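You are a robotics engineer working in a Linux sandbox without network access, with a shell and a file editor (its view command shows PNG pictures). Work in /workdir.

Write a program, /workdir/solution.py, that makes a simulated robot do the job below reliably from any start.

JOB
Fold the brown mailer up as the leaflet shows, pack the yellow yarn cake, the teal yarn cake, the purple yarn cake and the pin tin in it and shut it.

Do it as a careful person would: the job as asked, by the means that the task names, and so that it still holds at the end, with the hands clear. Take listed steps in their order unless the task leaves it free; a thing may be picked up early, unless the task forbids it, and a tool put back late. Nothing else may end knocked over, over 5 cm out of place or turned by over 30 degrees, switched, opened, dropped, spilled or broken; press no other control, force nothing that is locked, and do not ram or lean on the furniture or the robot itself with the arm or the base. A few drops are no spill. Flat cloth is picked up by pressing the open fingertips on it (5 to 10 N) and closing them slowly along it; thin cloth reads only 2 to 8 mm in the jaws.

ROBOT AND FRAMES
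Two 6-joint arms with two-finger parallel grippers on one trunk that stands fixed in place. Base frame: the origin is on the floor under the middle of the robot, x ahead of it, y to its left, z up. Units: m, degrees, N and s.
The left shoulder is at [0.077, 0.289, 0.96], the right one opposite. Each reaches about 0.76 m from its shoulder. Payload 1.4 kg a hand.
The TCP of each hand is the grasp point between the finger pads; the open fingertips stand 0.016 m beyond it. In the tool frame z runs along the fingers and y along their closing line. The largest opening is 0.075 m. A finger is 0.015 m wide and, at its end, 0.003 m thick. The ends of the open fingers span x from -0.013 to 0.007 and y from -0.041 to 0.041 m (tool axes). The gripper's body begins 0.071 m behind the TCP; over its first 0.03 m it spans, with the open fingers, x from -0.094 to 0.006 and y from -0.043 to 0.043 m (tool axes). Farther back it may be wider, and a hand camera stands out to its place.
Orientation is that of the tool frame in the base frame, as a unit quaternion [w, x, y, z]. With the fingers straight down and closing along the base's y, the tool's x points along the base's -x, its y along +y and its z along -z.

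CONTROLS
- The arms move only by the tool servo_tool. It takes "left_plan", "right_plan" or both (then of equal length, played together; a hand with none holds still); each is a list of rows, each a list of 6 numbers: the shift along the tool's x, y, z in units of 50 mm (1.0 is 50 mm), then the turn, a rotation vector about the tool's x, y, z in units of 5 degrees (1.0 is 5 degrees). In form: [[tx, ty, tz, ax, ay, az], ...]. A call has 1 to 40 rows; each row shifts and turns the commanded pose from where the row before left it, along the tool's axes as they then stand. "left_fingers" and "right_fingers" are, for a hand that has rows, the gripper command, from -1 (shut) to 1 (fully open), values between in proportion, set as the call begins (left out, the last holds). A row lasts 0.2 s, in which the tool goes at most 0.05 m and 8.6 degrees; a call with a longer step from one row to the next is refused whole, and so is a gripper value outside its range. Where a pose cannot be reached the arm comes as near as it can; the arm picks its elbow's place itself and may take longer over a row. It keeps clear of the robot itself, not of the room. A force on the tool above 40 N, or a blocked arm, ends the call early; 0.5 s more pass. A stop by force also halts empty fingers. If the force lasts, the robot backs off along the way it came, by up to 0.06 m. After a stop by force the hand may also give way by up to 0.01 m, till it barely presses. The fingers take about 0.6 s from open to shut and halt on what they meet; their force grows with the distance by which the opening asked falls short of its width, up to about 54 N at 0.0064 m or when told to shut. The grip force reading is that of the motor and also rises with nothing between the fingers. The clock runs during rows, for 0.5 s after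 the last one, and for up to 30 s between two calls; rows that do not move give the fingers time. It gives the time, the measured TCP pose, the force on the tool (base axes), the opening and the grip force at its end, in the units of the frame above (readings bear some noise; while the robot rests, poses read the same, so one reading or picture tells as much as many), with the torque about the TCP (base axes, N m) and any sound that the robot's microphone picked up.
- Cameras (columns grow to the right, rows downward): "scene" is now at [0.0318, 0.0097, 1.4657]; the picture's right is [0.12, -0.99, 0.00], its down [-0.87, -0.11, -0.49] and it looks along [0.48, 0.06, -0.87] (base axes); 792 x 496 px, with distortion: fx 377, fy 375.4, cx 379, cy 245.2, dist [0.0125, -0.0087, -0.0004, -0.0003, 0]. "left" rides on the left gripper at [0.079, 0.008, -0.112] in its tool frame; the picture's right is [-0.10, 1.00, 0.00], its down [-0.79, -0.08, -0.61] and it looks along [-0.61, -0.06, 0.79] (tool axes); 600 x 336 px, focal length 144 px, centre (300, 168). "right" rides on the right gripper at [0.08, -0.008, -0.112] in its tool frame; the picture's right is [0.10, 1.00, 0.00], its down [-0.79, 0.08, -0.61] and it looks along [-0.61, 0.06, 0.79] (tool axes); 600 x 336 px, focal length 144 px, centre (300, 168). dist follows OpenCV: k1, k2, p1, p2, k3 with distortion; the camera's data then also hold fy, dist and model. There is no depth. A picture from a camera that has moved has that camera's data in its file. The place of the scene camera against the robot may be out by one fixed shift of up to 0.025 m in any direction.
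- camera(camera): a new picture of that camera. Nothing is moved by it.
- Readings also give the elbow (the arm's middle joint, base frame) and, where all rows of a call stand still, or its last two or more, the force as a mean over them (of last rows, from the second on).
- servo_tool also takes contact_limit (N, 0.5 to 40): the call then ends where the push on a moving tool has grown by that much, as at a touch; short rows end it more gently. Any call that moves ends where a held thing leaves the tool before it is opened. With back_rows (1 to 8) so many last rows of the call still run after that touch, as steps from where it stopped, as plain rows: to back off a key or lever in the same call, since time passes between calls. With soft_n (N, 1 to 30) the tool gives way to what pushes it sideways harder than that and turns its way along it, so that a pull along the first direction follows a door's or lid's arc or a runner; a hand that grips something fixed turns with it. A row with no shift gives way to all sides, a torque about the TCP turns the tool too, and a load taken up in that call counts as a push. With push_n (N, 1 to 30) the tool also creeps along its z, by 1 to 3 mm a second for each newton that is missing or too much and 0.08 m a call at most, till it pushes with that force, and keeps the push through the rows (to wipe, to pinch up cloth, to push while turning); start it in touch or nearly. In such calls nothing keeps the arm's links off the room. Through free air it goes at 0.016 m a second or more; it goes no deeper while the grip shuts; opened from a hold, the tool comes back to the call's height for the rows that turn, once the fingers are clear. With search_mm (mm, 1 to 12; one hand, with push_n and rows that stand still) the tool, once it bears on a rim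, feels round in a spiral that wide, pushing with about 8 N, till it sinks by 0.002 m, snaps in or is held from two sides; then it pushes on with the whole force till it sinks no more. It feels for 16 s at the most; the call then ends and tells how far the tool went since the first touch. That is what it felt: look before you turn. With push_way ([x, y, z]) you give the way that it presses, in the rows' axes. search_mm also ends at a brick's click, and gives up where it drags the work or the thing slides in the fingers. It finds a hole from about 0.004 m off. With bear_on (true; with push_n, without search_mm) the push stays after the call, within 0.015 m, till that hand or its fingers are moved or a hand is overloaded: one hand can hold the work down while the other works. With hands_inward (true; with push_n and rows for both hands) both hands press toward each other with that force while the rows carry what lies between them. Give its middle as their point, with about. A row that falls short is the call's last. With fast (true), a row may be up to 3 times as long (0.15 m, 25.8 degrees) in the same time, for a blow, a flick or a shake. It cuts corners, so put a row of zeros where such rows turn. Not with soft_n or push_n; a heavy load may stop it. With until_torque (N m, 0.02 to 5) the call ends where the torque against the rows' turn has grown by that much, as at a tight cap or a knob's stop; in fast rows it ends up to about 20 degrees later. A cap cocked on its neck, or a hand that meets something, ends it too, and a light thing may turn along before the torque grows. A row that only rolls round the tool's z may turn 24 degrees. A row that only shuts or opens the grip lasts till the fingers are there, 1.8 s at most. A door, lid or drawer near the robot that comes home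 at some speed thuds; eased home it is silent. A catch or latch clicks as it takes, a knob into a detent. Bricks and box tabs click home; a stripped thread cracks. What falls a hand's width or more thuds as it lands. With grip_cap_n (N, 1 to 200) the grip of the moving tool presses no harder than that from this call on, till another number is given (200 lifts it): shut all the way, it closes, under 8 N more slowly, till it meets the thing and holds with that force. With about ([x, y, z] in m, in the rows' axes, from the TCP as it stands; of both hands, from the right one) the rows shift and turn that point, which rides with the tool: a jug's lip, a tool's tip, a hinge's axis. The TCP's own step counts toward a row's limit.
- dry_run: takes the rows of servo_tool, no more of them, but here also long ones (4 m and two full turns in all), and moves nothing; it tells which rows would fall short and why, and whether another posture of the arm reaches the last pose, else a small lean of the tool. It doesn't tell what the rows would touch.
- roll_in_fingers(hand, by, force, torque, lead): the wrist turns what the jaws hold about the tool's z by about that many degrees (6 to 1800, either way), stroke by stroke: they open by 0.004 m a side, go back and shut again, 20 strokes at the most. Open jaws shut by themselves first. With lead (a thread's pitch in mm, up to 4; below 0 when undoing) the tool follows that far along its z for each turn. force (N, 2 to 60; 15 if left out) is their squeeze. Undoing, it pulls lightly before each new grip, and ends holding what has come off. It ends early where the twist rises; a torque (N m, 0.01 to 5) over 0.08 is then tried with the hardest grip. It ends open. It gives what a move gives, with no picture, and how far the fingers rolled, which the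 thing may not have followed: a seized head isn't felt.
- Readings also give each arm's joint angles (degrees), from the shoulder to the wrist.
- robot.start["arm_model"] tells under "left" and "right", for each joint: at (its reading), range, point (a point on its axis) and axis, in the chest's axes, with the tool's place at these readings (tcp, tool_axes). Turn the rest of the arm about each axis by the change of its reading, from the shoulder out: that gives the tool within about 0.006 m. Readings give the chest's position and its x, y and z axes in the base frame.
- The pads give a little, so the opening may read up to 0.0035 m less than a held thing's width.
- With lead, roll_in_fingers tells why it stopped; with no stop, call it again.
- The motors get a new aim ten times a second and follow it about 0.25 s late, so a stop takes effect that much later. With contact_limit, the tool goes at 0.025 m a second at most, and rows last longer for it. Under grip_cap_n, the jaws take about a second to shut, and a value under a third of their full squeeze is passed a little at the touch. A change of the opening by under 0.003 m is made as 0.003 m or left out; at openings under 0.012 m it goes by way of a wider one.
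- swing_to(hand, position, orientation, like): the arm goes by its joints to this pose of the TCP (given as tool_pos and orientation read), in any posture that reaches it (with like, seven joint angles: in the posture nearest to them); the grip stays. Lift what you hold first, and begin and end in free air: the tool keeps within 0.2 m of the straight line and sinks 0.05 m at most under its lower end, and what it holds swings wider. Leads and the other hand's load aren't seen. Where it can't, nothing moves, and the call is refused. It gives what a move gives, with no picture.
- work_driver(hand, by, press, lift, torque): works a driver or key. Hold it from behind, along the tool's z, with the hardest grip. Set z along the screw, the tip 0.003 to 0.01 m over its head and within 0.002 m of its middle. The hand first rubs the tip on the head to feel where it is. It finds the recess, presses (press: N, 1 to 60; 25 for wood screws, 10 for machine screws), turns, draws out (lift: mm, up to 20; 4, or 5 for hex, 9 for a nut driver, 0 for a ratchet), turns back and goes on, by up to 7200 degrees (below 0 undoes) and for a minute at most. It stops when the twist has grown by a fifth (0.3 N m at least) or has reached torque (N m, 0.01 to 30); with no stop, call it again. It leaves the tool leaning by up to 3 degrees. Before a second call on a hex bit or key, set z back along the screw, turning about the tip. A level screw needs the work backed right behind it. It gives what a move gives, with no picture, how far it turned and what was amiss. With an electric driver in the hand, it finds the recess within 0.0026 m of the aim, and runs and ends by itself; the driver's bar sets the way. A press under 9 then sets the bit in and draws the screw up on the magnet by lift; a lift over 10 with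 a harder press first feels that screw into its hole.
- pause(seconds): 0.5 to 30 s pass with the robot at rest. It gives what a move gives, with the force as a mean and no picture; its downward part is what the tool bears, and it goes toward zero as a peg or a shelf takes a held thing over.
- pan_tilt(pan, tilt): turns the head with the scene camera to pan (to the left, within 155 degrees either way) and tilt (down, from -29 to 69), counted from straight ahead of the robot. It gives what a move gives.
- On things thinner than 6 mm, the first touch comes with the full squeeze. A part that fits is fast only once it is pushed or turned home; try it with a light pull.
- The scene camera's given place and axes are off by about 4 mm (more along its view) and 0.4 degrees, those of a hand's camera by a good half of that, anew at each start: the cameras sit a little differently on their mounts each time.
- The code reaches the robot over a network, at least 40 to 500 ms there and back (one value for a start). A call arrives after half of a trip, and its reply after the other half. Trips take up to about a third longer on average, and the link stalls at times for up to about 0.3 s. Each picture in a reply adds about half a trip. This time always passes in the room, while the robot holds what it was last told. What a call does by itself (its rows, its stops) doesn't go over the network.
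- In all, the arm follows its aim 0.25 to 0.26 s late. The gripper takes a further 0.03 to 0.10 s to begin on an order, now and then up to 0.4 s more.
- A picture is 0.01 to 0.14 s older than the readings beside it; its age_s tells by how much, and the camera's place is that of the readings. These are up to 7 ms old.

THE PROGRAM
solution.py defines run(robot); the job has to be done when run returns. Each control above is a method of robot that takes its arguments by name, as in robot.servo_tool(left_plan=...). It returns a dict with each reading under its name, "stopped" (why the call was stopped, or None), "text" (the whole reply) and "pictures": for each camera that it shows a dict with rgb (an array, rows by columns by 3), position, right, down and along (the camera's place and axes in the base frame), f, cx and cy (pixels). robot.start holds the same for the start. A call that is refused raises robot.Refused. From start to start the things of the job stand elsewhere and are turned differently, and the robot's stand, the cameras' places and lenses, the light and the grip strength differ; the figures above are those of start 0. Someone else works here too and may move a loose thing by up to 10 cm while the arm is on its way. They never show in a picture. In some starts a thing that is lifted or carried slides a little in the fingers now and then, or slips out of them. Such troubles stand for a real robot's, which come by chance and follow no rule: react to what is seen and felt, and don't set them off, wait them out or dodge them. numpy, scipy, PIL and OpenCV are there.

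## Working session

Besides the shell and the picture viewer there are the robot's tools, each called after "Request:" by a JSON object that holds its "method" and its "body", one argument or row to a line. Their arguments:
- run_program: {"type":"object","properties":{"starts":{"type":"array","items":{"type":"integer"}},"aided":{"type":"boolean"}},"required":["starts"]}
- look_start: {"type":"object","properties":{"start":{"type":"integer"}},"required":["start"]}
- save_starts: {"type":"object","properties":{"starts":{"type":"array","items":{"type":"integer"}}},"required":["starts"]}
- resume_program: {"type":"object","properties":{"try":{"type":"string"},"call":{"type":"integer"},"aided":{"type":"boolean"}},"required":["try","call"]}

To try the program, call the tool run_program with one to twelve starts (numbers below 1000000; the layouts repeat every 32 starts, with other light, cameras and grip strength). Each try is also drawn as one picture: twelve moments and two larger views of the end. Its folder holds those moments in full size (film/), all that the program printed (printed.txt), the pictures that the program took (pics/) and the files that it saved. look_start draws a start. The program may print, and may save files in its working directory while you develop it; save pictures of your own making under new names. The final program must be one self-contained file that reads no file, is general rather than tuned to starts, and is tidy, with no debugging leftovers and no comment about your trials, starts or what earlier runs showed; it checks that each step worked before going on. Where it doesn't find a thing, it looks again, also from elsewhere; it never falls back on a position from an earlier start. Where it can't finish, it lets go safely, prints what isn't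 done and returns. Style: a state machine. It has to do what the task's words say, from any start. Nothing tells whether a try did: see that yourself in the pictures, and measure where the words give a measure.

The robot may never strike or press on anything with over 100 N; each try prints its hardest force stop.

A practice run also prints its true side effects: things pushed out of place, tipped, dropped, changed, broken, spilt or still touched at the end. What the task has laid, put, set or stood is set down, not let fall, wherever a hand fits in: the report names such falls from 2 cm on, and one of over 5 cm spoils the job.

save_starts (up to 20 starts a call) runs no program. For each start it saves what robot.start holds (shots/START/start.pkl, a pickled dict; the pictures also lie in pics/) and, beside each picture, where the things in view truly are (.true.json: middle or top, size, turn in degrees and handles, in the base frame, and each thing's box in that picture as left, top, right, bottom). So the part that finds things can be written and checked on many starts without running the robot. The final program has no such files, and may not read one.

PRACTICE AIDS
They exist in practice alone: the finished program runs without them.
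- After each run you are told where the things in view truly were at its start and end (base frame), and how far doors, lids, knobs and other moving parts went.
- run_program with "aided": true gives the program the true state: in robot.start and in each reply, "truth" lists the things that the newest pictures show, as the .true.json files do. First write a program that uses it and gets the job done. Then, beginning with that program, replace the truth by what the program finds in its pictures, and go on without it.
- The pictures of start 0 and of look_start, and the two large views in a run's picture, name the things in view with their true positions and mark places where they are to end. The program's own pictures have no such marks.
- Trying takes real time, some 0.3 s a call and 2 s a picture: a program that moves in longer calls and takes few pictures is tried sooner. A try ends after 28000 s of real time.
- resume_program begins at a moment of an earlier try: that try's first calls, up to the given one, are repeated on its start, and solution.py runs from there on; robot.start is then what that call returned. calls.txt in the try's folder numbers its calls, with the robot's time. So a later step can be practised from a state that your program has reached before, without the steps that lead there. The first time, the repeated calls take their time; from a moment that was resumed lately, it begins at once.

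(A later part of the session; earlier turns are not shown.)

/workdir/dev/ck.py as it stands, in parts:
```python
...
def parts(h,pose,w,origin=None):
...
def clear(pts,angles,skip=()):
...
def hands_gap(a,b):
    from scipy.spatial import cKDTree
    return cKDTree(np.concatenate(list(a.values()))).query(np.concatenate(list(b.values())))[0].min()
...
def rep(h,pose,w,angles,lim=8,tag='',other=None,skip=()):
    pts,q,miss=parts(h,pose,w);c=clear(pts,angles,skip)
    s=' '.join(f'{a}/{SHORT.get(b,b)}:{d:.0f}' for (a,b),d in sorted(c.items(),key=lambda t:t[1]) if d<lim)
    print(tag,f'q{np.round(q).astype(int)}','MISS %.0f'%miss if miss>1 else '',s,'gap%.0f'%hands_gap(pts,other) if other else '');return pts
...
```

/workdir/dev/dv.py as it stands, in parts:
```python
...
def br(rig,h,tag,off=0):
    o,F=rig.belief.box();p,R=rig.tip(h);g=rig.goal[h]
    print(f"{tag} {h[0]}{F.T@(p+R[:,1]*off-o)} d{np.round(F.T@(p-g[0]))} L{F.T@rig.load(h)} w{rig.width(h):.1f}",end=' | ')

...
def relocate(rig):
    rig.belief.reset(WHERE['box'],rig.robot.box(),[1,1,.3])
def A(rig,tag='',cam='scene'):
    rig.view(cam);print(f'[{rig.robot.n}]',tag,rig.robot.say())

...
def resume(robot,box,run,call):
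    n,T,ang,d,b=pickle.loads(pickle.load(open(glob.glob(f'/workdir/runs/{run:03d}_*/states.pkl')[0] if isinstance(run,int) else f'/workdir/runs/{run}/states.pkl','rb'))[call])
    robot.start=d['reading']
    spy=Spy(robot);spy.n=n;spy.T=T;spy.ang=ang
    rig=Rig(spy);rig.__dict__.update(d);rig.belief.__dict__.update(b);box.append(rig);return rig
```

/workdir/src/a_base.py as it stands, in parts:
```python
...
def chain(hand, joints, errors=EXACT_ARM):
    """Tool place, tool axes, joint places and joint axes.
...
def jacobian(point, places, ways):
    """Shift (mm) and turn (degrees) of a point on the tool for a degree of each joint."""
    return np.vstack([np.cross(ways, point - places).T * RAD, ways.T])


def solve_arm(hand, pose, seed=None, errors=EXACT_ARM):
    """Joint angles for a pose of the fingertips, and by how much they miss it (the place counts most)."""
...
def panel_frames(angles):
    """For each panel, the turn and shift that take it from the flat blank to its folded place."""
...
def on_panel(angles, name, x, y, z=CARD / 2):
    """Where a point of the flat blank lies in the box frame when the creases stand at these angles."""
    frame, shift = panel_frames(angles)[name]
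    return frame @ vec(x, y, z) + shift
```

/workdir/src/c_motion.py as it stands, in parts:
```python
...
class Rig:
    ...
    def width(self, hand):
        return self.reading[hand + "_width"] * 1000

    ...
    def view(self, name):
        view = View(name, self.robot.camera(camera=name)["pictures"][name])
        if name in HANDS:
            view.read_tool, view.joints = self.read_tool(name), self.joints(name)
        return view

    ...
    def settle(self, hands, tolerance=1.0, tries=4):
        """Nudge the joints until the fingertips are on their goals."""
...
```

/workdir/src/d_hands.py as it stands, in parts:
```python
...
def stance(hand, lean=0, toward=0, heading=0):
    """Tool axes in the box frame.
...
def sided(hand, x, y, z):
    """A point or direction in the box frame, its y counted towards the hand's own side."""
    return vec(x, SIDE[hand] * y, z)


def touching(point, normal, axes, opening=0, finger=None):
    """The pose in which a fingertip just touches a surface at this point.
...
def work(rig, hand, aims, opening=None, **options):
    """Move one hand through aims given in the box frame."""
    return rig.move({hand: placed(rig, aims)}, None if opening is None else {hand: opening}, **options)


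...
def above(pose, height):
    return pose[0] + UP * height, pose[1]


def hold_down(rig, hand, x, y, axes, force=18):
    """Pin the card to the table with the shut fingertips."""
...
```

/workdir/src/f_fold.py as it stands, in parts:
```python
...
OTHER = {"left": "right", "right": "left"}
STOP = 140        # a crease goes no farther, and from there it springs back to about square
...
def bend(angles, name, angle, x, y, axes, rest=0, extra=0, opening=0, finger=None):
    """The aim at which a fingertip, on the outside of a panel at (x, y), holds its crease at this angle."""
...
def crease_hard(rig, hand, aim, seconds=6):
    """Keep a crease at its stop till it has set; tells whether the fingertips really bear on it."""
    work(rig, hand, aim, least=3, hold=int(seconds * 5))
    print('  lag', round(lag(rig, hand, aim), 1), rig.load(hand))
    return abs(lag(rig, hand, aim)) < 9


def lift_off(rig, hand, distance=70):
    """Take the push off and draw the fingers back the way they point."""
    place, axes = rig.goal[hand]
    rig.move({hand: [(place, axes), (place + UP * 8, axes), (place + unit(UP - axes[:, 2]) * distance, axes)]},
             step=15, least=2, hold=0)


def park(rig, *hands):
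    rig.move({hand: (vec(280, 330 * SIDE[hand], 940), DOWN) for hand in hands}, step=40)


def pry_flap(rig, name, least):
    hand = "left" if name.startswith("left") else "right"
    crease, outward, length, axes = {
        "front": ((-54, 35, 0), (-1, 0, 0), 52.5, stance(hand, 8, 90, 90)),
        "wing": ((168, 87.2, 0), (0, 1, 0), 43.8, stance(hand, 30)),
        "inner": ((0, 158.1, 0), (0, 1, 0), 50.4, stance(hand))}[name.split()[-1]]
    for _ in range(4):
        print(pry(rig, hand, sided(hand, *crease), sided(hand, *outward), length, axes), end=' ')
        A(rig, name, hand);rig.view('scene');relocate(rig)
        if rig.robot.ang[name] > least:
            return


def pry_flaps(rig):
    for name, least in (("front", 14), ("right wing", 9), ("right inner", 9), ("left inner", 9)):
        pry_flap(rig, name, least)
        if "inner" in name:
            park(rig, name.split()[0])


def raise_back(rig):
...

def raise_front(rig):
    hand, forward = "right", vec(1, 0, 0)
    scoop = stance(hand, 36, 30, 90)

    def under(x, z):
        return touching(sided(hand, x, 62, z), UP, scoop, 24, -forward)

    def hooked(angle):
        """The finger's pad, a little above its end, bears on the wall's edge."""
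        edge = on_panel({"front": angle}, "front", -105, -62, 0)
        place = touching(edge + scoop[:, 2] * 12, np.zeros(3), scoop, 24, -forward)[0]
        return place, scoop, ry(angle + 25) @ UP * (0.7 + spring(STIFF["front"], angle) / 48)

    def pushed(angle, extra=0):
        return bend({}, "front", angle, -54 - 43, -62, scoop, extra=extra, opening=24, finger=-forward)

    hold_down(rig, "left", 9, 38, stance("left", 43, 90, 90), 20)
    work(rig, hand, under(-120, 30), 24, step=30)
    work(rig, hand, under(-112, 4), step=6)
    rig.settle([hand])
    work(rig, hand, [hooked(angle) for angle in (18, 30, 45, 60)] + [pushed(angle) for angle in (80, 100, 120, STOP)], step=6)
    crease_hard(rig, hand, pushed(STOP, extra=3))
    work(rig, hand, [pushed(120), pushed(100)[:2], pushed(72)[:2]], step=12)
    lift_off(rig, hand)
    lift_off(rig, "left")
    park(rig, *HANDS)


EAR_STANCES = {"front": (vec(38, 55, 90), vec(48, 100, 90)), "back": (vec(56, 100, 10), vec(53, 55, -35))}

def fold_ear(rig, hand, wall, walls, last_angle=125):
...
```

View /workdir/dev/m.png

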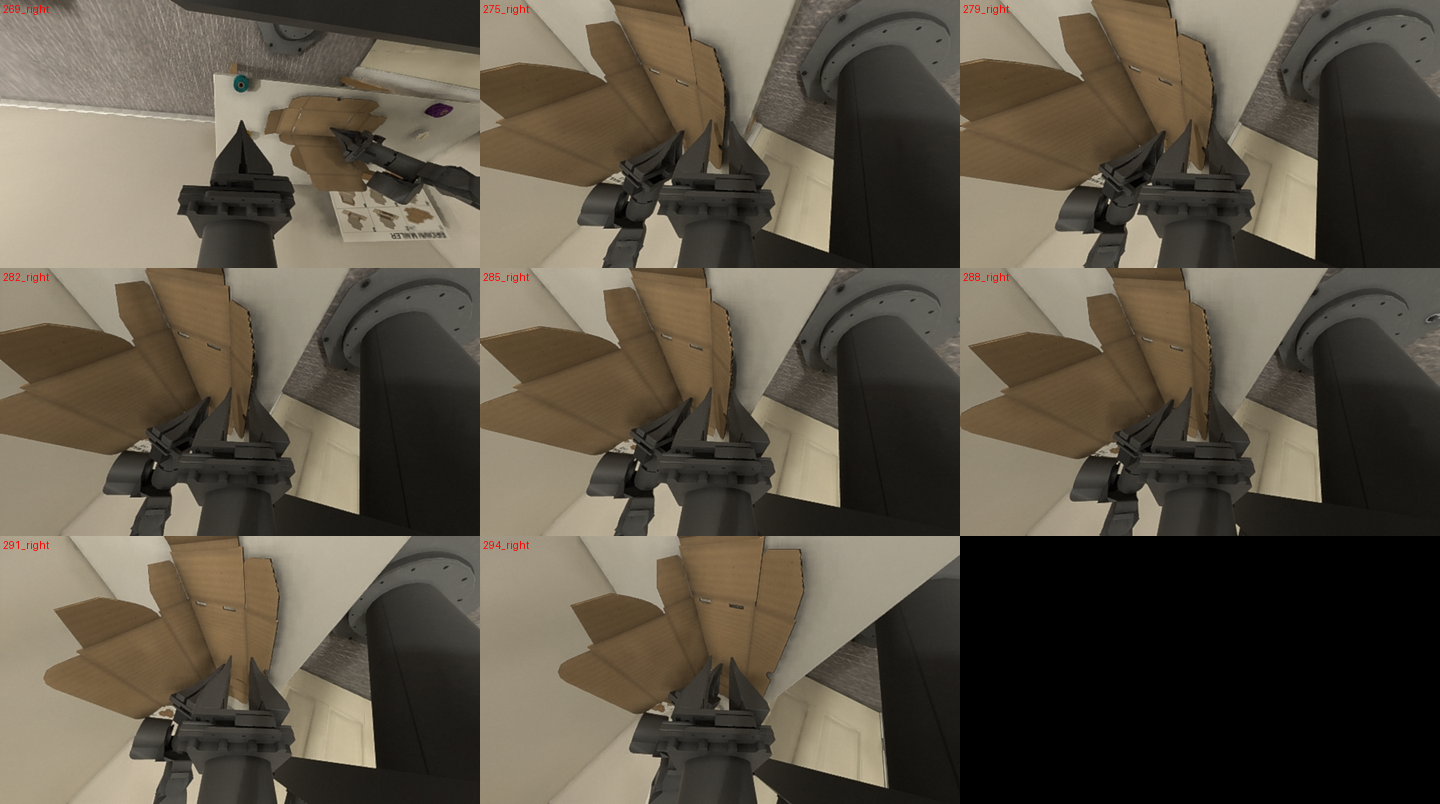

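```bash
cd /workdir; cat > /tmp/a.py <<'E'
exec(open('/workdir/dev/ck.py').read())
h='right'
for ox in (385,410):
  ORIGIN=vec(ox,-22,720)
  for sig in (35,45,55):
    print('--',ox,sig)
    for phi,w in ((60,30),(90,3),(115,3),(130,3),(140,3)):
        ang={'front':phi if w==3 else 30,'back':78,'right wing':14,'right inner':15}
        R=ry(phi-90)@stance(h,sig,90,90)
        p=on_panel({'front':phi if w==3 else 35},'front',-54-27,-62)
        rep(h,(p,R),w,ang,12,f'{phi}',skip=('front','right front ear'))
E
python /tmp/a.py
```

```text
-- 385 35
60 q[ 42  28 160 -53  82 -54]   
90 q[ 29  26 131   4  60 -56]   
115 q[ 22  45 100  42  49 -62]  wrist/lid:1 wrist/Rw:1 wrist/tuck:6 
130 q[ 20  61  77  67  44 -68]  body/lid:0 wrist/lid:0 wrist/Rw:0 body/Rw:0 body/back:10 body/Rbe:11 
140 q[ 19  74  59  84  42 -71]  body/back:0 body/lid:0 body/Rbe:0 body/Rw:0 wrist/lid:0 fing/lid:1 wrist/Rw:2 tip/floor:10 fing/back:11 
-- 385 45
60 q[ 35  35 163 -67  68 -58]  wrist/plate:2 
90 q[ 24  27 136  -5  50 -58]   
115 q[ 19  44 107  34  40 -63]  wrist/Rw:2 
130 q[ 17  59  85  59  36 -68]  body/lid:0 body/Rw:0 wrist/Rw:0 body/back:9 body/Rbe:11 
140 q[ 16  70  69  76  34 -72]  fing/lid:0 body/lid:0 body/Rw:0 wrist/Rw:0 body/back:0 body/Rbe:1 cam/Ri:6 body/Ro:9 tip/floor:10 fing/back:10 body/table:12 
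-- 385 55
60 q[ 27  44 164 -80  53 -60]  wrist/plate:-13 cam/table:4 
90 q[ 19  31 140 -15  39 -59]  cam/Ri:10 
115 q[ 15  44 112  26  31 -63]  cam/Ri:5 cam/table:6 
130 q[ 14  57  93  50  28 -67]  cam/table:-1 body/lid:0 body/Rw:0 cam/Ri:1 wrist/Rw:4 body/back:10 body/Rbe:11 
140 q[ 13  68  78  68  26 -71]  cam/table:-6 fing/lid:0 body/back:0 body/lid:0 body/Rbe:0 body/Rw:0 wrist/Rw:1 cam/Ri:1 body/Ro:2 body/table:5 tip/floor:9 fing/back:11 
-- 410 35
60 q[ 38  29 156 -49  79 -57]   
90 q[ 26  29 125   8  59 -59]   
115 q[ 21  49  92  47  49 -64]  wrist/Rw:1 wrist/lid:2 wrist/tuck:7 
130 q[ 19  67  66  74  44 -69]  body/lid:0 wrist/lid:0 wrist/Rw:0 body/Rw:0 body/back:10 body/Rbe:11 
140 q[ 18  81  43  84  42 -72] MISS 3 body/back:0 body/lid:0 body/Rbe:0 body/Rw:0 wrist/lid:0 wrist/Rw:1 fing/lid:1 tip/floor:10 fing/back:11 
-- 410 45
60 q[ 31  34 159 -61  65 -60]   
90 q[ 22  30 130   0  49 -61]   
115 q[ 17  48  98  40  40 -65]  wrist/Rw:1 
130 q[ 16  64  75  65  36 -69]  body/lid:0 body/Rw:0 wrist/Rw:0 body/back:9 body/Rbe:11 
140 q[ 15  76  56  84  35 -73]  fing/lid:0 body/lid:0 body/Rw:0 wrist/Rw:0 body/back:0 body/Rbe:1 cam/Ri:6 body/Ro:9 tip/floor:10 fing/back:10 body/table:12 
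-- 410 55
60 q[ 24  42 159 -71  51 -63]  cam/table:4 wrist/plate:9 
90 q[ 17  33 133  -9  39 -62]  cam/Ri:10 
115 q[ 14  48 104  32  31 -65]  cam/Ri:5 cam/table:6 wrist/Rw:12 
130 q[ 13  62  83  57  28 -69]  cam/table:-1 body/lid:0 body/Rw:0 cam/Ri:1 wrist/Rw:4 body/back:10 body/Rbe:11 
140 q[ 12  73  67  75  27 -72]  cam/table:-6 fing/lid:0 body/back:0 body/lid:0 body/Rbe:0 body/Rw:0 wrist/Rw:1 cam/Ri:1 body/Ro:2 body/table:5 tip/floor:9 fing/back:11 
```

```bash
cd /workdir; cat > /tmp/a.py <<'E'
exec(open('/workdir/dev/ck.py').read())
import itertools
def lagmm(h,pose,f):
    q,_=solve_arm(h,(pose[0]+ORIGIN,pose[1]));_,_,pl,wy=chain(h,q);J=jacobian(pose[0]+ORIGIN,pl,wy)
    s=J.T@(np.r_[f,0,0,0]/vec(RAD,RAD,RAD,1,1,1))/STIFFNESS;return np.abs(s).max(),np.linalg.norm(J[:3]@s)
ORIGIN=vec(395,-22,720)
res=[]
for hx,hy,hl,ht in itertools.product((10,20),(15,30),(25,35,45),(90,)):
    hp=touching(vec(hx,hy,3),UP,stance('left',hl,ht,90));L,q,m=parts('left',hp,0)
    c=min(min(v for k,v in clear(L,{'front':f,'back':78},skip=(('tip','floor'),('fing','floor'))).items()) for f in (90,140))
    for y,l,t,hd in itertools.product((-25,-40,-55),(25,35,45),(30,60,90),(90,)):
        g=[];cc=[]
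        for a in (55,95,140):
            pose=bend({},'front',a,-54-43,y,stance('right',l,t,hd))[:2];P,q,m=parts('right',pose,0)
            g.append(hands_gap(L,P));cc.append(min(v for k,v in clear(P,{'front':a,'back':78},skip=(('tip','front'),('fing','front'))).items())-m)
        res.append((min(g),min(cc),c,hx,hy,hl,y,l,t,lagmm('left',hp,-18*UP)[1]))
res=[r for r in res if r[0]>10 and r[1]>4 and r[2]>3]
res.sort(key=lambda r:r[4]-r[6])
for r in res[:25]: print(np.round(r))
E
time python /tmp/a.py
```

```text
[ 16.  27.   6.  10.  15.  45. -25.  45.  90. 111.]
[ 14.  25.   8.  10.  15.  35. -40.  45.  90. 103.]
[ 12.  28.   6.  10.  15.  45. -40.  35.  90. 111.]
[ 21.  26.   6.  10.  15.  45. -40.  45.  60. 111.]
[ 29.  25.   6.  10.  15.  45. -40.  45.  90. 111.]
[ 14.  27.   8.  10.  30.  35. -25.  45.  90.  99.]
[ 12.  28.   6.  10.  30.  45. -25.  35.  90. 107.]
[ 21.  26.   6.  10.  30.  45. -25.  45.  60. 107.]
[ 29.  27.   6.  10.  30.  45. -25.  45.  90. 107.]
[ 13.  14.   9.  10.  15.  25. -55.  45.  90.  90.]
[ 11.  20.   8.  10.  15.  35. -55.  35.  90. 103.]
[ 19.  19.   8.  10.  15.  35. -55.  45.  60. 103.]
[ 27.  14.   8.  10.  15.  35. -55.  45.  90. 103.]
[ 19.  23.   6.  10.  15.  45. -55.  35.  60. 111.]
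[ 25.  20.   6.  10.  15.  45. -55.  35.  90. 111.]
[ 14.  12.   6.  10.  15.  45. -55.  45.  30. 111.]
[ 34.  19.   6.  10.  15.  45. -55.  45.  60. 111.]
[ 43.  14.   6.  10.  15.  45. -55.  45.  90. 111.]
[ 13.  25.   9.  10.  30.  25. -40.  45.  90.  87.]
[ 11.  28.   8.  10.  30.  35. -40.  35.  90.  99.]
[ 19.  26.   8.  10.  30.  35. -40.  45.  60.  99.]
[ 27.  25.   8.  10.  30.  35. -40.  45.  90.  99.]
[ 19.  26.   6.  10.  30.  45. -40.  35.  60. 107.]
[ 25.  28.   6.  10.  30.  45. -40.  35.  90. 107.]
[ 14.  12.   6.  10.  30.  45. -40.  45.  30. 107.]
real	0m9.828s
user	0m9.302s
sys	0m0.154s
```

```bash
cd /workdir; python - <<'E'
s=open('src/f_fold.py').read()
i=s.index('def raise_front');j=s.index('EAR_STANCES')
s=s[:i]+'''def swing_front(rig, rest):
    """Pinch the front wall and turn it about its crease, as far as the raised lid leaves room for the hand."""
    hand = "right"

    def gripping(angle, radius=18):
        return on_panel({"front": angle}, "front", -54 - radius, -58), ry(angle - 90) @ stance(hand, 35, 90, 90)

    first = max(60, rest + 10)
    inward, up = ry(first) @ UP, ry(first) @ vec(-1, 0, 0)
    edge, axes = gripping(rest, 52.5)[0], gripping(first)[1]
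    depth = min(25, (edge[2] - 13) / up[2])
    across = depth * np.tan((first - rest) * RAD)
    around = edge + inward * across / 2 - up * depth
    work(rig, hand, (around - axes[:, 2] * 55, axes), across + 22, step=30)
    work(rig, hand, (around, axes), step=8)
    rig.settle([hand], 2, 2)
    br(rig,hand,'around');A(rig,'',hand)
    work(rig, hand, gripping(first), 0, least=5, hold=4, grip_cap_n=25)
    held = rig.width(hand)
    br(rig,hand,'shut');A(rig,'',hand)
    work(rig, hand, [(*gripping(angle), -2 * UP) for angle in (80, 95, 110)], step=15, hold=20)
    br(rig,hand,'110');A(rig,'',hand)
    work(rig, hand, [gripping(angle) for angle in (90, 70)], step=15, hold=0)
    work(rig, hand, gripping(68), 24, grip_cap_n=200)
    lift_off(rig, hand)
    return held


def crease_front(rig):
    hand = "right"

    def pushed(angle, extra=0):
        return bend({}, "front", angle, -54 - 42, -32, stance(hand, 45, np.interp(angle, (60, 100), (55, 90)), 90), 55, extra)

    work(rig, hand, above(pushed(38), 50), 0, step=30)
    hold_down(rig, "left", 10, 25, stance("left", 42, 90, 90))
    work(rig, hand, pushed(38), step=10)
    work(rig, hand, [pushed(angle) for angle in (60, 80, 100, 120, STOP)], step=8)
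    crease_hard(rig, hand, pushed(STOP, extra=3))
    work(rig, hand, [pushed(120), pushed(100)[:2], pushed(72)[:2]], step=12)
    lift_off(rig, hand)
    lift_off(rig, "left")
    park(rig, *HANDS)


'''+s[j:]
open('src/f_fold.py','w').write(s)
E
cat > solution.py <<'E'
exec(open('/workdir/dev/dv.py').read())
@dev
def run(robot,box):
    rig=resume(robot,box,53,219);relocate(rig)
    pry_flap(rig,'front',26)
    swing_front(rig,rig.robot.ang['front']);A(rig,'swung','right');rig.view('scene');relocate(rig)
    crease_front(rig);A(rig,'creased');relocate(rig)
E
```

```text
(no output)
```

Request:
{"method": "resume_program", "body": {
  "try": "053_start12",
  "call": 219,
  "aided": true
}}

```text
start 12: the program ran to its end; ended at 545 s after 46 calls; force stops 0; side effects: none; picture: runs/055_start12/film.png
truly, at the start (base frame, m): brown mailer middle [0.384, -0.015, 0.721], turned -78.0 degrees; yellow yarn cake middle [0.503, -0.303, 0.734], turned 29.0 degrees; brown mailer inside top [0.388, -0.015, 0.723], turned -78.0 degrees; teal yarn cake middle [0.309, -0.266, 0.734], turned -35.0 degrees; purple yarn cake middle [0.41, 0.251, 0.734], turned -152.0 degrees; pin tin middle [0.492, 0.182, 0.73], turned 15.0 degrees; brown mailer right front ear middle [0.33, -0.147, 0.721], turned to -0.0 degrees (shut 90.0, open 0.0); brown mailer right wall top middle [0.415, -0.167, 0.721], turned to 0.0 degrees (shut 90.0, open 0.0); brown mailer right inner wall middle [0.421, -0.196, 0.721], turned to 0.0 degrees (shut 90.0, open 0.0); brown mailer right outer wall middle [0.409, -0.138, 0.721], turned to -0.0 degrees (shut 90.0, open 0.0); brown mailer right back ear middle [0.485, -0.116, 0.721], turned to 0.0 degrees (shut 90.0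, open 0.0); brown mailer front wall middle [0.305, -0.031, 0.721], turned to 0.0 degrees (shut 90.0, open 0.0); brown mailer back wall middle [0.463, 0.001, 0.721], turned to -0.0 degrees (shut 90.0, open 0.0); brown mailer right lid wing middle [0.562, -0.087, 0.721], turned to 0.0 degrees (shut 90.0, open 0.0); brown mailer lid middle [0.54, 0.016, 0.721], turned to -0.0 degrees (shut 90.0, open 0.0); brown mailer left front ear middle [0.283, 0.085, 0.721], turned to -0.0 degrees (shut 90.0, open 0.0)
truly, at the end (base frame, m): brown mailer middle [0.422, -0.012, 0.721], turned -88.0 degrees; yellow yarn cake middle [0.47, -0.289, 0.734], turned 30.0 degrees; brown mailer inside top [0.426, -0.011, 0.723], turned -88.0 degrees; teal yarn cake middle [0.284, -0.328, 0.734], turned -35.0 degrees; purple yarn cake middle [0.301, 0.33, 0.734], turned -152.0 degrees; pin tin middle [0.401, 0.39, 0.73], turned 14.0 degrees; brown mailer right front ear middle [0.368, -0.132, 0.746], turned to -0.7 degrees (shut 90.0, open 0.0); brown mailer right inner wall middle [0.428, -0.194, 0.731], turned to 19.3 degrees (shut 90.0, open 0.0); brown mailer left inner wall middle [0.415, 0.172, 0.727], turned to 12.5 degrees (shut 90.0, open 0.0); brown mailer left front ear middle [0.36, 0.105, 0.746], turned to -0.7 degrees (shut 90.0, open 0.0); brown mailer right wall top middle [0.427, -0.166, 0.722], turned to 2.1 degrees (shut 90.0, open 0.0); brown mailer left wall top middle [0.416, 0.143, 0.722], turned to 0.3 degrees (shut 90.0, open 0.0); brown mailer right outer wall middle [0.426, -0.136, 0.722], turned to 0.0 degrees (shut 90.0, open 0.0); brown mailer right lid wing middle [0.512, -0.114, 0.823], turned to 14.1 degrees (shut 90.0, open 0.0); brown mailer left outer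 wall middle [0.417, 0.113, 0.722], turned to 0.0 degrees (shut 90.0, open 0.0); brown mailer left lid wing middle [0.509, 0.098, 0.821], turned to 0.0 degrees (shut 90.0, open 0.0)
truly, parts that move: brown mailer right front ear turns from 90 (shut) to 0 (open) degrees: -0 at the start, -8.8 to -0 on the way, -0.7 at the end; brown mailer right wall top turns from 90 (shut) to 0 (open) degrees: 0 at the start, 0 to 2.1 on the way, 2.1 at the end; brown mailer right inner wall turns from 90 (shut) to 0 (open) degrees: 0 at the start, 0 to 19.3 on the way, 19.3 at the end; brown mailer right outer wall turns from 90 (shut) to 0 (open) degrees: -0 at the start, -0 to 0.2 on the way, 0 at the end; brown mailer right back ear turns from 90 (shut) to 0 (open) degrees: 0 at the start, -1 to 0 on the way, -1 at the end; brown mailer front wall turns from 90 (shut) to 0 (open) degrees: 0 at the start, 0 to 138.9 on the way, 81.6 at the end; brown mailer back wall turns from 90 (shut) to 0 (open) degrees: -0 at the start, -0 to 79.6 on the way, 69.9 at the end; brown mailer right lid wing turns from 90 (shut) to 0 (open) degrees: 0 at the start, 0 to 14.2 on the way, 14.1 at the end
  w 8.7 [  0.3  -0.2 -19.1] -1.7 [  0.5   0.1 -17.8] 5.1 True [228] front box[400. -18.   2.] z1 t0 front:22 back:69 Rr:2 Ri:19 Rbe:-1 Rw:14
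  w 7.3 [  0.1  -0.  -18.9] -7.7 [  0.9   0.3 -17.3] 6.4 True [240] front box[402. -17.   2.] z1 t0 front:28 back:69 Rr:2 Ri:19 Rbe:-1 Rw:14
around r[-88.8 -59.6  15.2] d[ 0. -2. -0.] L[ 1.2  1.2 -2.3] w31.8 | [244]  box[402. -17.   2.] z1 t0 front:28 back:69 Rr:2 Ri:19 Rbe:-1 Rw:14
shut r[-47.7 -49.9  29.5] d[15.  8. 12.] L[-1.9 -0.7 -1.1] w2.8 | [246]  box[432. -12.   2.] z1 t0 front:54 back:70 Rr:2 Ri:19 Rbe:-1 Rw:14
110 r[-15.4 -47.2  34.2] d[32. 11. 16.] L[-2.7  0.4 -5.4] w2.8 | [248]  box[438. -11.   2.] z1 t0 front:101 back:70 Rr:2 Ri:19 Rbe:-1 Rw:14
[252] swung box[421. -12.   2.] z1 t0 front:53 back:70 lid:-1 Rr:2 Ri:19 Rbe:-1 Rw:14
  lag -3.4 [ 4.9 -0.7 -4.2]
[265] creased box[422. -12.   2.] z1 t0 Li:12 Lfe:-1 Rr:2 Ri:19 Rfe:-1 Rw:14
END call 265
```

```bash
cd /workdir; python - <<'E'
s=open('src/f_fold.py').read()
i=s.index('def swing_front');j=s.index('def crease_front')
s=s[:i]+'''def swing_front(rig, rest):
    """Pinch the front wall and turn it about its crease, as far as the raised lid leaves room for the hand."""
    hand, first = "right", max(60, rest + 10)
    inward, up = ry(first) @ UP, ry(first) @ vec(-1, 0, 0)
    edge = on_panel({"front": rest}, "front", -106.5, -58)
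    depth = min(22, (edge[2] - 11) / up[2])
    across = depth * np.tan((first - rest) * RAD)

    def gripping(angle):
        return on_panel({"front": angle}, "front", depth - 106.5, -58), ry(angle - 90) @ stance(hand, 35, 90, 90)

    around, axes = edge + inward * (across / 2 + 3) - up * depth, gripping(first)[1]
    work(rig, hand, (around - axes[:, 2] * 55, axes), across + 24, step=30)
    work(rig, hand, (around, axes), step=8)
    rig.settle([hand], 2, 2)
    br(rig,hand,'around');A(rig,'',hand)
    work(rig, hand, gripping(first), 0, least=4, hold=4, grip_cap_n=30)
    held = rig.width(hand)
    br(rig,hand,'shut');A(rig,'',hand)
    work(rig, hand, [(*gripping(angle), -UP) for angle in (80, 95, 108)], step=15, hold=20)
    br(rig,hand,'110');A(rig,'',hand)
    work(rig, hand, [gripping(angle) for angle in (90, 65)], step=15, hold=0)
    work(rig, hand, gripping(63), 24, grip_cap_n=200)
    lift_off(rig, hand)
    return held


'''+s[j:]
s=s.replace('''    crease, outward, length, axes = {
        "front": ((-54, 35, 0), (-1, 0, 0), 52.5, stance(hand, 8, 90, 90)),
        "wing": ((168, 87.2, 0), (0, 1, 0), 43.8, stance(hand, 30)),
        "inner": ((0, 158.1, 0), (0, 1, 0), 50.4, stance(hand))}''','''    crease, outward, length, axes, tilt = {
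        "front": ((-54, 35, 0), (-1, 0, 0), 52.5, stance(hand, 8, 90, 90), 40),
        "wing": ((168, 87.2, 0), (0, 1, 0), 43.8, stance(hand, 30), 30),
        "inner": ((0, 158.1, 0), (0, 1, 0), 50.4, stance(hand), 42)}''').replace("length, axes), end","length, axes, tilt), end").replace('("front", 14)','("front", 24)')
open('src/f_fold.py','w').write(s)
E
cat > solution.py <<'E'
exec(open('/workdir/dev/dv.py').read())
@dev
def run(robot,box):
    rig=resume(robot,box,34,113)
    pry_flaps(rig);A(rig,'flaps');relocate(rig)
    raise_back(rig);A(rig,'back');relocate(rig)
    swing_front(rig,rig.robot.ang['front']);A(rig,'swung','right');rig.view('scene');relocate(rig)
    crease_front(rig);A(rig,'creased');relocate(rig)
    for h in ('right','left'):
        hold_down(rig,OTHER[h],5,45,stance(OTHER[h],35,90,90))
        for w in ('back','front'):
            fold_ear(rig,h,w,{'front':82,'back':78});A(rig,h+w,h);relocate(rig)
        lift_off(rig,OTHER[h]);park(rig,*HANDS);A(rig);relocate(rig)
E
```

```text
(no output)
```

Request:
{"method": "resume_program", "body": {
  "try": "034_start12",
  "call": 113,
  "aided": true
}}

```text
start 12: the program ran to its end; ended at 609 s after 159 calls; force stops 0; side effects: none; picture: runs/056_start12/film.png
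truly, at the start (base frame, m): brown mailer middle [0.384, -0.015, 0.721], turned -78.0 degrees; yellow yarn cake middle [0.503, -0.303, 0.734], turned 29.0 degrees; brown mailer inside top [0.388, -0.015, 0.723], turned -78.0 degrees; teal yarn cake middle [0.309, -0.266, 0.734], turned -35.0 degrees; purple yarn cake middle [0.41, 0.251, 0.734], turned -152.0 degrees; pin tin middle [0.492, 0.182, 0.73], turned 15.0 degrees; brown mailer right front ear middle [0.33, -0.147, 0.721], turned to -0.0 degrees (shut 90.0, open 0.0); brown mailer right wall top middle [0.415, -0.167, 0.721], turned to 0.0 degrees (shut 90.0, open 0.0); brown mailer right inner wall middle [0.421, -0.196, 0.721], turned to 0.0 degrees (shut 90.0, open 0.0); brown mailer right outer wall middle [0.409, -0.138, 0.721], turned to -0.0 degrees (shut 90.0, open 0.0); brown mailer right back ear middle [0.485, -0.116, 0.721], turned to 0.0 degrees (shut 90.0, open 0.0); brown mailer front wall middle [0.305, -0.031, 0.721], turned to 0.0 degrees (shut 90.0, open 0.0); brown mailer back wall middle [0.463, 0.001, 0.721], turned to -0.0 degrees (shut 90.0, open 0.0); brown mailer right lid wing middle [0.562, -0.087, 0.721], turned to 0.0 degrees (shut 90.0, open 0.0); brown mailer lid middle [0.54, 0.016, 0.721], turned to -0.0 degrees (shut 90.0, open 0.0); brown mailer left front ear middle [0.283, 0.085, 0.721], turned to -0.0 degrees (shut 90.0, open 0.0)
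truly, at the end (base frame, m): brown mailer middle [0.408, -0.018, 0.721], turned -88.0 degrees; yellow yarn cake middle [0.47, -0.289, 0.734], turned 30.0 degrees; brown mailer inside top [0.412, -0.018, 0.723], turned -88.0 degrees; teal yarn cake middle [0.284, -0.328, 0.734], turned -35.0 degrees; purple yarn cake middle [0.301, 0.33, 0.734], turned -152.0 degrees; pin tin middle [0.401, 0.39, 0.73], turned 14.0 degrees; brown mailer right inner wall middle [0.416, -0.2, 0.73], turned to 19.1 degrees (shut 90.0, open 0.0); brown mailer left inner wall middle [0.4, 0.164, 0.732], turned to 23.9 degrees (shut 90.0, open 0.0); brown mailer right front ear middle [0.374, -0.122, 0.751], turned to 71.8 degrees (shut 90.0, open 0.0); brown mailer right wall top middle [0.414, -0.173, 0.722], turned to -0.2 degrees (shut 90.0, open 0.0); brown mailer left wall top middle [0.401, 0.137, 0.722], turned to -0.2 degrees (shut 90.0, open 0.0); brown mailer right outer wall middle [0.413, -0.143, 0.722], turned to 0.2 degrees (shut 90.0, open 0.0); brown mailer left front ear middle [0.365, 0.083, 0.751], turned to 71.1 degrees (shut 90.0, open 0.0); brown mailer right lid wing middle [0.498, -0.12, 0.823], turned to 14.4 degrees (shut 90.0, open 0.0); brown mailer right back ear middle [0.454, -0.118, 0.753], turned to 72.3 degrees (shut 90.0, open 0.0); brown mailer left outer wall middle [0.403, 0.107, 0.722], turned to 0.0 degrees (shut 90.0, open 0.0)
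truly, parts that move: brown mailer right front ear turns from 90 (shut) to 0 (open) degrees: -0 at the start, -6.1 to 125.1 on the way, 71.8 at the end; brown mailer right wall top turns from 90 (shut) to 0 (open) degrees: 0 at the start, -0.2 to 2.1 on the way, -0.2 at the end; brown mailer right inner wall turns from 90 (shut) to 0 (open) degrees: 0 at the start, 0 to 45.6 on the way, 19.1 at the end; brown mailer right outer wall turns from 90 (shut) to 0 (open) degrees: -0 at the start, -0.2 to 0.9 on the way, 0.2 at the end; brown mailer right back ear turns from 90 (shut) to 0 (open) degrees: 0 at the start, -6.6 to 124.7 on the way, 72.3 at the end; brown mailer front wall turns from 90 (shut) to 0 (open) degrees: 0 at the start, 0 to 137.6 on the way, 75.8 at the end; brown mailer back wall turns from 90 (shut) to 0 (open) degrees: -0 at the start, -0 to 137.8 on the way, 70.2 at the end; brown mailer right lid wing turns from 90 (shut) to 0 (open) degrees: 0 at the start, 0 to 29.9 on the way, 14.4 at the end
  w 11.2 [  0.4  -0.2 -19.2] -52.5 [ -2.   -0.3 -14.5] 16.6 False [124] front box[397. -21.   2.] z2 t0 front:4
  w 11.9 [  0.5  -0.2 -19.6] -22.1 [  0.5  -0.1 -14.6] 0.2 False [136] front box[399. -21.   2.] z2 t0 front:18
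  w 9.4 [  0.3  -0.2 -19.3] -8.1 [  0.3  -0.5 -16.4] 19.0 False [147] front box[403. -21.   2.] z2 t0 front:29 Ro:1
  w 11.8 [ -0.1   1.4 -12.6] -21.4 [ -0.2   0.3 -11. ] 0.1 False [159] right wing box[400. -21.   2.] z2 t0 Rw:13
  w 15.1 [  0.    0.7 -20.3] -3.9 [  0.1   1.4 -17.9] 7.0 True [168] right inner box[400. -16.   1.] z2 t0 front:29 Ri:19 Rw:13
  w 14.4 [ -0.   -0.6 -20.1] -36.1 [ -0.8   1.6 -16. ] 0.1 False [181] left inner box[400. -15.   1.] z2 t0 front:29 Li:6
  w 12.6 [ -0.   -0.6 -20.4] -3.9 [ -0.3  -0.8 -17. ] 7.0 True [193] left inner box[401. -21.   1.] z2 t0 front:29 Li:24
[196] flaps box[401. -21.   1.] z2 t0 Li:24 Ri:19
  lag 11.687150751701706 [-2.3  4.5 -2.1]
  lag -2.8 [-5.7  0.4 -4.6]
[212] back box[401. -21.   2.] z1 t0 Li:24 Ri:19 Rbe:-1 Rw:14
around r[-82.8 -57.4  14.5] d[ 0.  1. -1.] L[ 0.2  0.1 -0.7] w35.0 | [215]  box[401. -21.   2.] z1 t0 front:29 back:79 Ri:19 Rbe:-1 Rw:14
shut r[-65.4 -53.3  36.9] d[6. 5. 6.] L[-0.8 -0.6  0.1] w2.4 | [217]  box[412. -17.   3.] z3 t1 front:56 back:74 Ri:19 Rbe:-1 Rw:14
110 r[-23.4 -53.   39.3] d[20.  5.  6.] L[-1.9 -0.4 -0.6] w2.8 | [219]  box[426. -16.   3.] z3 t1 front:101 back:74 Ro:1 Ri:19 Rbe:-1 Rw:14
[223] swung box[408. -18.   2.] z1 t0 front:57 back:74 Ro:1 Ri:19 Rbe:-1 Rw:14
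  lag -2.1 [ 4.9 -0.7 -4.5]
[236] creased box[408. -18.   2.] z1 t0 Li:24 Lfe:-1 Ri:19 Rfe:-1 Rbe:-1 Rw:14
  lag -2.3 [-0.1  0.1  0.3]
[245] rightback box[408. -18.   2.] z1 t0 front:81 back:73 Lfe:-1 Lbe:-1 Ri:19 Rbe:72 Rw:14
  lag -2.9 [-0.2  0.2  0.1]
[251] rightfront box[408. -18.   2.] z1 t0 front:75 back:73 Lfe:-1 Lbe:-1 Ri:19 Rfe:72
[254]  box[408. -18.   2.] z1 t0 Li:24 Lfe:-1 Ri:19 Rfe:72 Rbe:72 Rw:14
  lag -2.6 [-0.4  0.8  0.6]
[263] leftback box[408. -18.   2.] z1 t0 front:75 back:70 Li:24 Lbe:72 Rfe:72 Rbe:72
  lag -1.4 [-0.7  0.2  1.2]
[269] leftfront box[408. -18.   2.] z1 t0 front:76 back:70 Li:24 Lfe:71 Rfe:72 Rbe:72
[272]  box[408. -18.   2.] z1 t0 Li:24 Lfe:71 Ri:19 Rfe:72 Rbe:72 Rw:14
END call 272
```

```bash
cd /workdir; cat >> src/f_fold.py <<'E'


def rolled(hand, outer, roll):
    """The creases of a side: the outer wall's, and the two at its top, which share the roll."""
    return {hand + " outer": outer, hand + " rim": roll / 2, hand + " inner": roll / 2}


def side_aim(hand, outer, roll, radius, tilt, lean, opening, finger, force=0.8):
    """The aim at which one fingertip holds the side so far rolled up, bearing on its inner wall."""
    frame, shift = panel_frames(rolled(hand, outer, roll))[hand + " inner"]
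    axes = rx(-SIDE[hand] * tilt) @ stance(hand, lean)
    place = frame @ sided(hand, -8, 158.1 + radius, 0) + shift
    return *touching(place, -frame[:, 2], axes, opening, sided(hand, 0, finger, 0)), force * frame[:, 2]


def raise_side_path(hand):
    scoop = rx(-SIDE[hand] * 62) @ stance(hand, 18)
    under = [touching(sided(hand, -8, y, z), UP, scoop, 60, -UP) for y, z in ((228, 40), (222, 1.5), (190, 1.5))]
    rising = [side_aim(hand, outer, roll, 30, 62, lean, 60, 1)
              for outer, roll, lean in ((10, 22, 18), (25, 28, 18), (45, 36, 20), (68, 46, 24), (92, 60, 28), (92, 90, 28))]
    leaving = [side_aim(hand, outer, roll, 30, 62, 28, 60, 1, 0) for outer, roll in ((80, 60), (55, 42), (38, 36))]
    return under, rising, leaving


ROLL = [  # outer wall, roll, the hand's tilt, its opening
    [(38, 34, 50, 52), (55, 44, 48, 52), (75, 56, 42, 52), (90, 70, 32, 52), (90, 92, 22, 52)],
    [(90, 112, 15, 46)], [(90, 130, 8, 38)], [(90, 148, 3, 28)], [(90, 163, 0, 19)]]


def roll_side_path(hand):
    return [[side_aim(hand, outer, roll, 37, tilt, 30, opening, -1, 1.2) for outer, roll, tilt, opening in stage] for stage in ROLL]
E
cat > /tmp/a.py <<'E'
exec(open('/workdir/dev/ck.py').read())
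ORIGIN=vec(400,-22,720)
base={'front':78,'back':75,'right wing':14,**{f'{h} {w} ear':80 for h in HANDS for w in('front','back')}}
for h in HANDS:
    o=OTHER[h]
    a0={**base,**(rolled(o,90,180) if h=='right' else {})}
    L=rep(o,touching(sided(o,5,28,3),UP,stance(o,36,90,90)),0,a0,10,'hold')
    u,r,l=raise_side_path(h)
    sk=(('tip',h+' inner'),)
    for p in u: rep(h,p[:2],60,{**a0,h+' inner':15},8,'under',L,sk)
    for p,s in zip(r,((10, 22), (25, 28), (45, 36), (68, 46), (92, 60), (92, 90))): rep(h,p[:2],60,{**a0,**rolled(h,*s)},8,str(s),L,sk)
    for st,ps in zip(ROLL,roll_side_path(h)):
        for s,p in zip(st,ps):
            c=p[1][:,1]*np.sign(p[1][1,1])*SIDE[h]
            rep(h,p[:2],s[3],{**a0,**rolled(h,*s[:2])},8,f'{s} out{p[0]+c*s[3]/2}',L,sk)
E
python /tmp/a.py
```

```text
hold q[ 27  42 110  10  59 -57]  tip/floor:0 
under q[-10  37 129  -5  28  13]   gap191
under q[ -9  45 128 -15  29  15]   gap192
under q[ -3  46 132 -27  31  25]  fing/Li:0 gap162
(10, 22) q[ -2  40 133 -25  32  27]  fing/Li:1 gap150
(25, 28) q[  0  35 134 -24  33  30]  fing/Li:6 gap135
(45, 36) q[  5  29 138 -30  37  39]   gap110
(68, 46) q[ 12  27 142 -42  45  50]   gap75
(92, 60) q[ 21  31 143 -54  56  58]   gap33
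(92, 90) q[ 22  36 142 -58  57  59]  fing/Li:3 gap22
(38, 34, 50, 52) out[ -8.  194.   32.6] q[  1  32 146 -40  49  32]  fing/Li:5 gap156
(55, 44, 48, 52) out[ -8.  165.2  49.2] q[  8  27 146 -38  56  37]   gap123
(75, 56, 42, 52) out[ -8.  129.6  54.8] q[ 18  24 143 -32  67  40]   gap85
(90, 70, 32, 52) out[ -8.  106.6  49.2] q[ 27  24 137 -22  80  40]  tip/Lfe:1 tip/Lo:5 gap63
(90, 92, 22, 52) out[ -8.  105.8  43.1] q[ 32  25 132 -13  89  38]  tip/Lfe:0 tip/Lo:5 fing/Lfe:8 gap51
(90, 112, 15, 46) out[ -8.  102.3  36.9] q[ 35  27 127  -7  96  37]  tip/Lfe:0 fing/Lfe:1 tip/Lo:2 fing/Lo:5 fing/Lr:8 gap45
(90, 130, 8, 38) out[-8.  99.7 31.9] q[ 38  30 123  -2 102  37]  tip/Lo:0 tip/Lfe:0 fing/Lfe:0 fing/Lo:2 fing/Lr:4 tip/Lr:5 gap39
(90, 148, 3, 28) out[-8.  97.8 25.9] q[ 39  33 120   2 106  36]  tip/Lo:0 tip/Lfe:0 fing/Lo:0 fing/Lfe:0 fing/Lr:0 fing/Li:6 gap35
(90, 163, 0, 19) out[-8.  97.4 21.4] q[ 40  34 118   4 109  36]  tip/Lo:0 tip/Lfe:0 fing/Lo:0 fing/Lr:0 fing/Lfe:0 fing/Li:4 gap35
hold q[ 33  45 104  10  60 -51]  tip/floor:0 
under q[-18  40 121  14  27  -3]   gap191
under q[-17  47 121   5  27  -1]   gap192
under q[-11  46 127 -10  28  10]  fing/Ri:0 gap162
(10, 22) q[-10  41 128  -8  28  13]  fing/Ri:1 gap150
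(25, 28) q[ -8  35 130  -8  29  16]  fing/Ri:6 gap135
(45, 36) q[ -4  29 136 -18  32  27]   gap110
(68, 46) q[  4  26 142 -35  39  42]   gap75
(92, 60) q[ 13  29 146 -51  49  53]   gap33
(92, 90) q[ 14  34 145 -56  50  54]  fing/Ri:3 gap22
(38, 34, 50, 52) out[  -8.  -194.    32.6] q[ -8  31 144 -31  44  23]  fing/Ri:5 gap156
(55, 44, 48, 52) out[  -8.  -165.2   49.2] q[ -1  26 146 -31  49  28]   gap123
(75, 56, 42, 52) out[  -8.  -129.6   54.8] q[ 10  22 145 -29  61  33]   gap85
(90, 70, 32, 52) out[  -8.  -106.6   49.2] q[ 19  21 141 -22  75  34]  tip/Rfe:1 tip/Ro:5 gap63
(90, 92, 22, 52) out[  -8.  -105.8   43.1] q[ 25  22 137 -15  85  32]  tip/Rfe:0 tip/Ro:5 fing/Rfe:8 gap51
(90, 112, 15, 46) out[  -8.  -102.3   36.9] q[ 28  24 133 -10  92  32]  tip/Rfe:0 fing/Rfe:1 tip/Ro:2 fing/Ro:5 fing/Rr:8 gap45
(90, 130, 8, 38) out[ -8.  -99.7  31.9] q[ 32  26 130  -6  99  31]  tip/Ro:0 tip/Rfe:0 fing/Rfe:0 fing/Ro:2 fing/Rr:4 tip/Rr:5 gap39
(90, 148, 3, 28) out[ -8.  -97.8  25.9] q[ 34  29 127  -3 104  31]  tip/Ro:0 tip/Rfe:0 fing/Ro:0 fing/Rfe:0 fing/Rr:0 fing/Ri:6 gap35
(90, 163, 0, 19) out[ -8.  -97.4  21.4] q[ 34  30 126  -2 106  31]  tip/Ro:0 tip/Rfe:0 fing/Ro:0 fing/Rr:0 fing/Rfe:0 fing/Ri:4 gap35
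```

```bash
cd /workdir; python - <<'E'
s=open('src/f_fold.py').read()
s=s.replace('''    [(38, 34, 50, 52), (55, 44, 48, 52), (75, 56, 42, 52), (90, 70, 32, 52), (90, 92, 22, 52)],
    [(90, 112, 15, 46)], [(90, 130, 8, 38)], [(90, 148, 3, 28)], [(90, 163, 0, 19)]]''','''    [(38, 34, 50, 46), (55, 44, 48, 46), (75, 56, 42, 46), (90, 70, 32, 46), (90, 92, 22, 46)],
    [(90, 112, 15, 43)], [(90, 130, 8, 38)], [(90, 148, 3, 30)], [(90, 163, 0, 22)]]''')
open('src/f_fold.py','w').write(s)
E
cat > solution.py <<'E'
exec(open('/workdir/dev/dv.py').read())
@dev
def run(robot,box):
    rig=resume(robot,box,56,272);relocate(rig)
    h='right';o=OTHER[h]
    u,r,l=raise_side_path(h)
    work(rig,h,u[0],60,step=30)
    hold_down(rig,o,5,28,stance(o,36,90,90))
    work(rig,h,u[1],step=10);work(rig,h,u[2],step=6);br(rig,h,'under');A(rig,'',h)
    for p in r: work(rig,h,p,step=10,hold=1);br(rig,h,'r');A(rig,'',h)
    rig.view('scene')
    work(rig,h,r[-1],hold=15)
    work(rig,h,l,step=12);br(rig,h,'l');A(rig,'',h)
    P=roll_side_path(h)
    work(rig,h,[(l[-1][0]-l[-1][1][:,2]*25,l[-1][1]),(P[0][0][0]-P[0][0][1][:,2]*20,P[0][0][1])],46,step=15);A(rig,'between',h);rig.view('scene')
    for st,ps in zip(ROLL,P):
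        for s,p in zip(st,ps): work(rig,h,p,s[3],step=8,hold=1);br(rig,h,s[:2]);A(rig,'',h)
    rig.view('scene');rig.view(o)
    p=(sided(h,-8,94.8,20),stance(h,30))
    work(rig,h,p,0,grip_cap_n=15,hold=8);br(rig,h,'crimp');A(rig,'',h);rig.view('scene')
    work(rig,h,p,24,grip_cap_n=200);A(rig,'open',h)
    lift_off(rig,h);lift_off(rig,o);park(rig,*HANDS);A(rig,'end')
E
```

```text
(no output)
```

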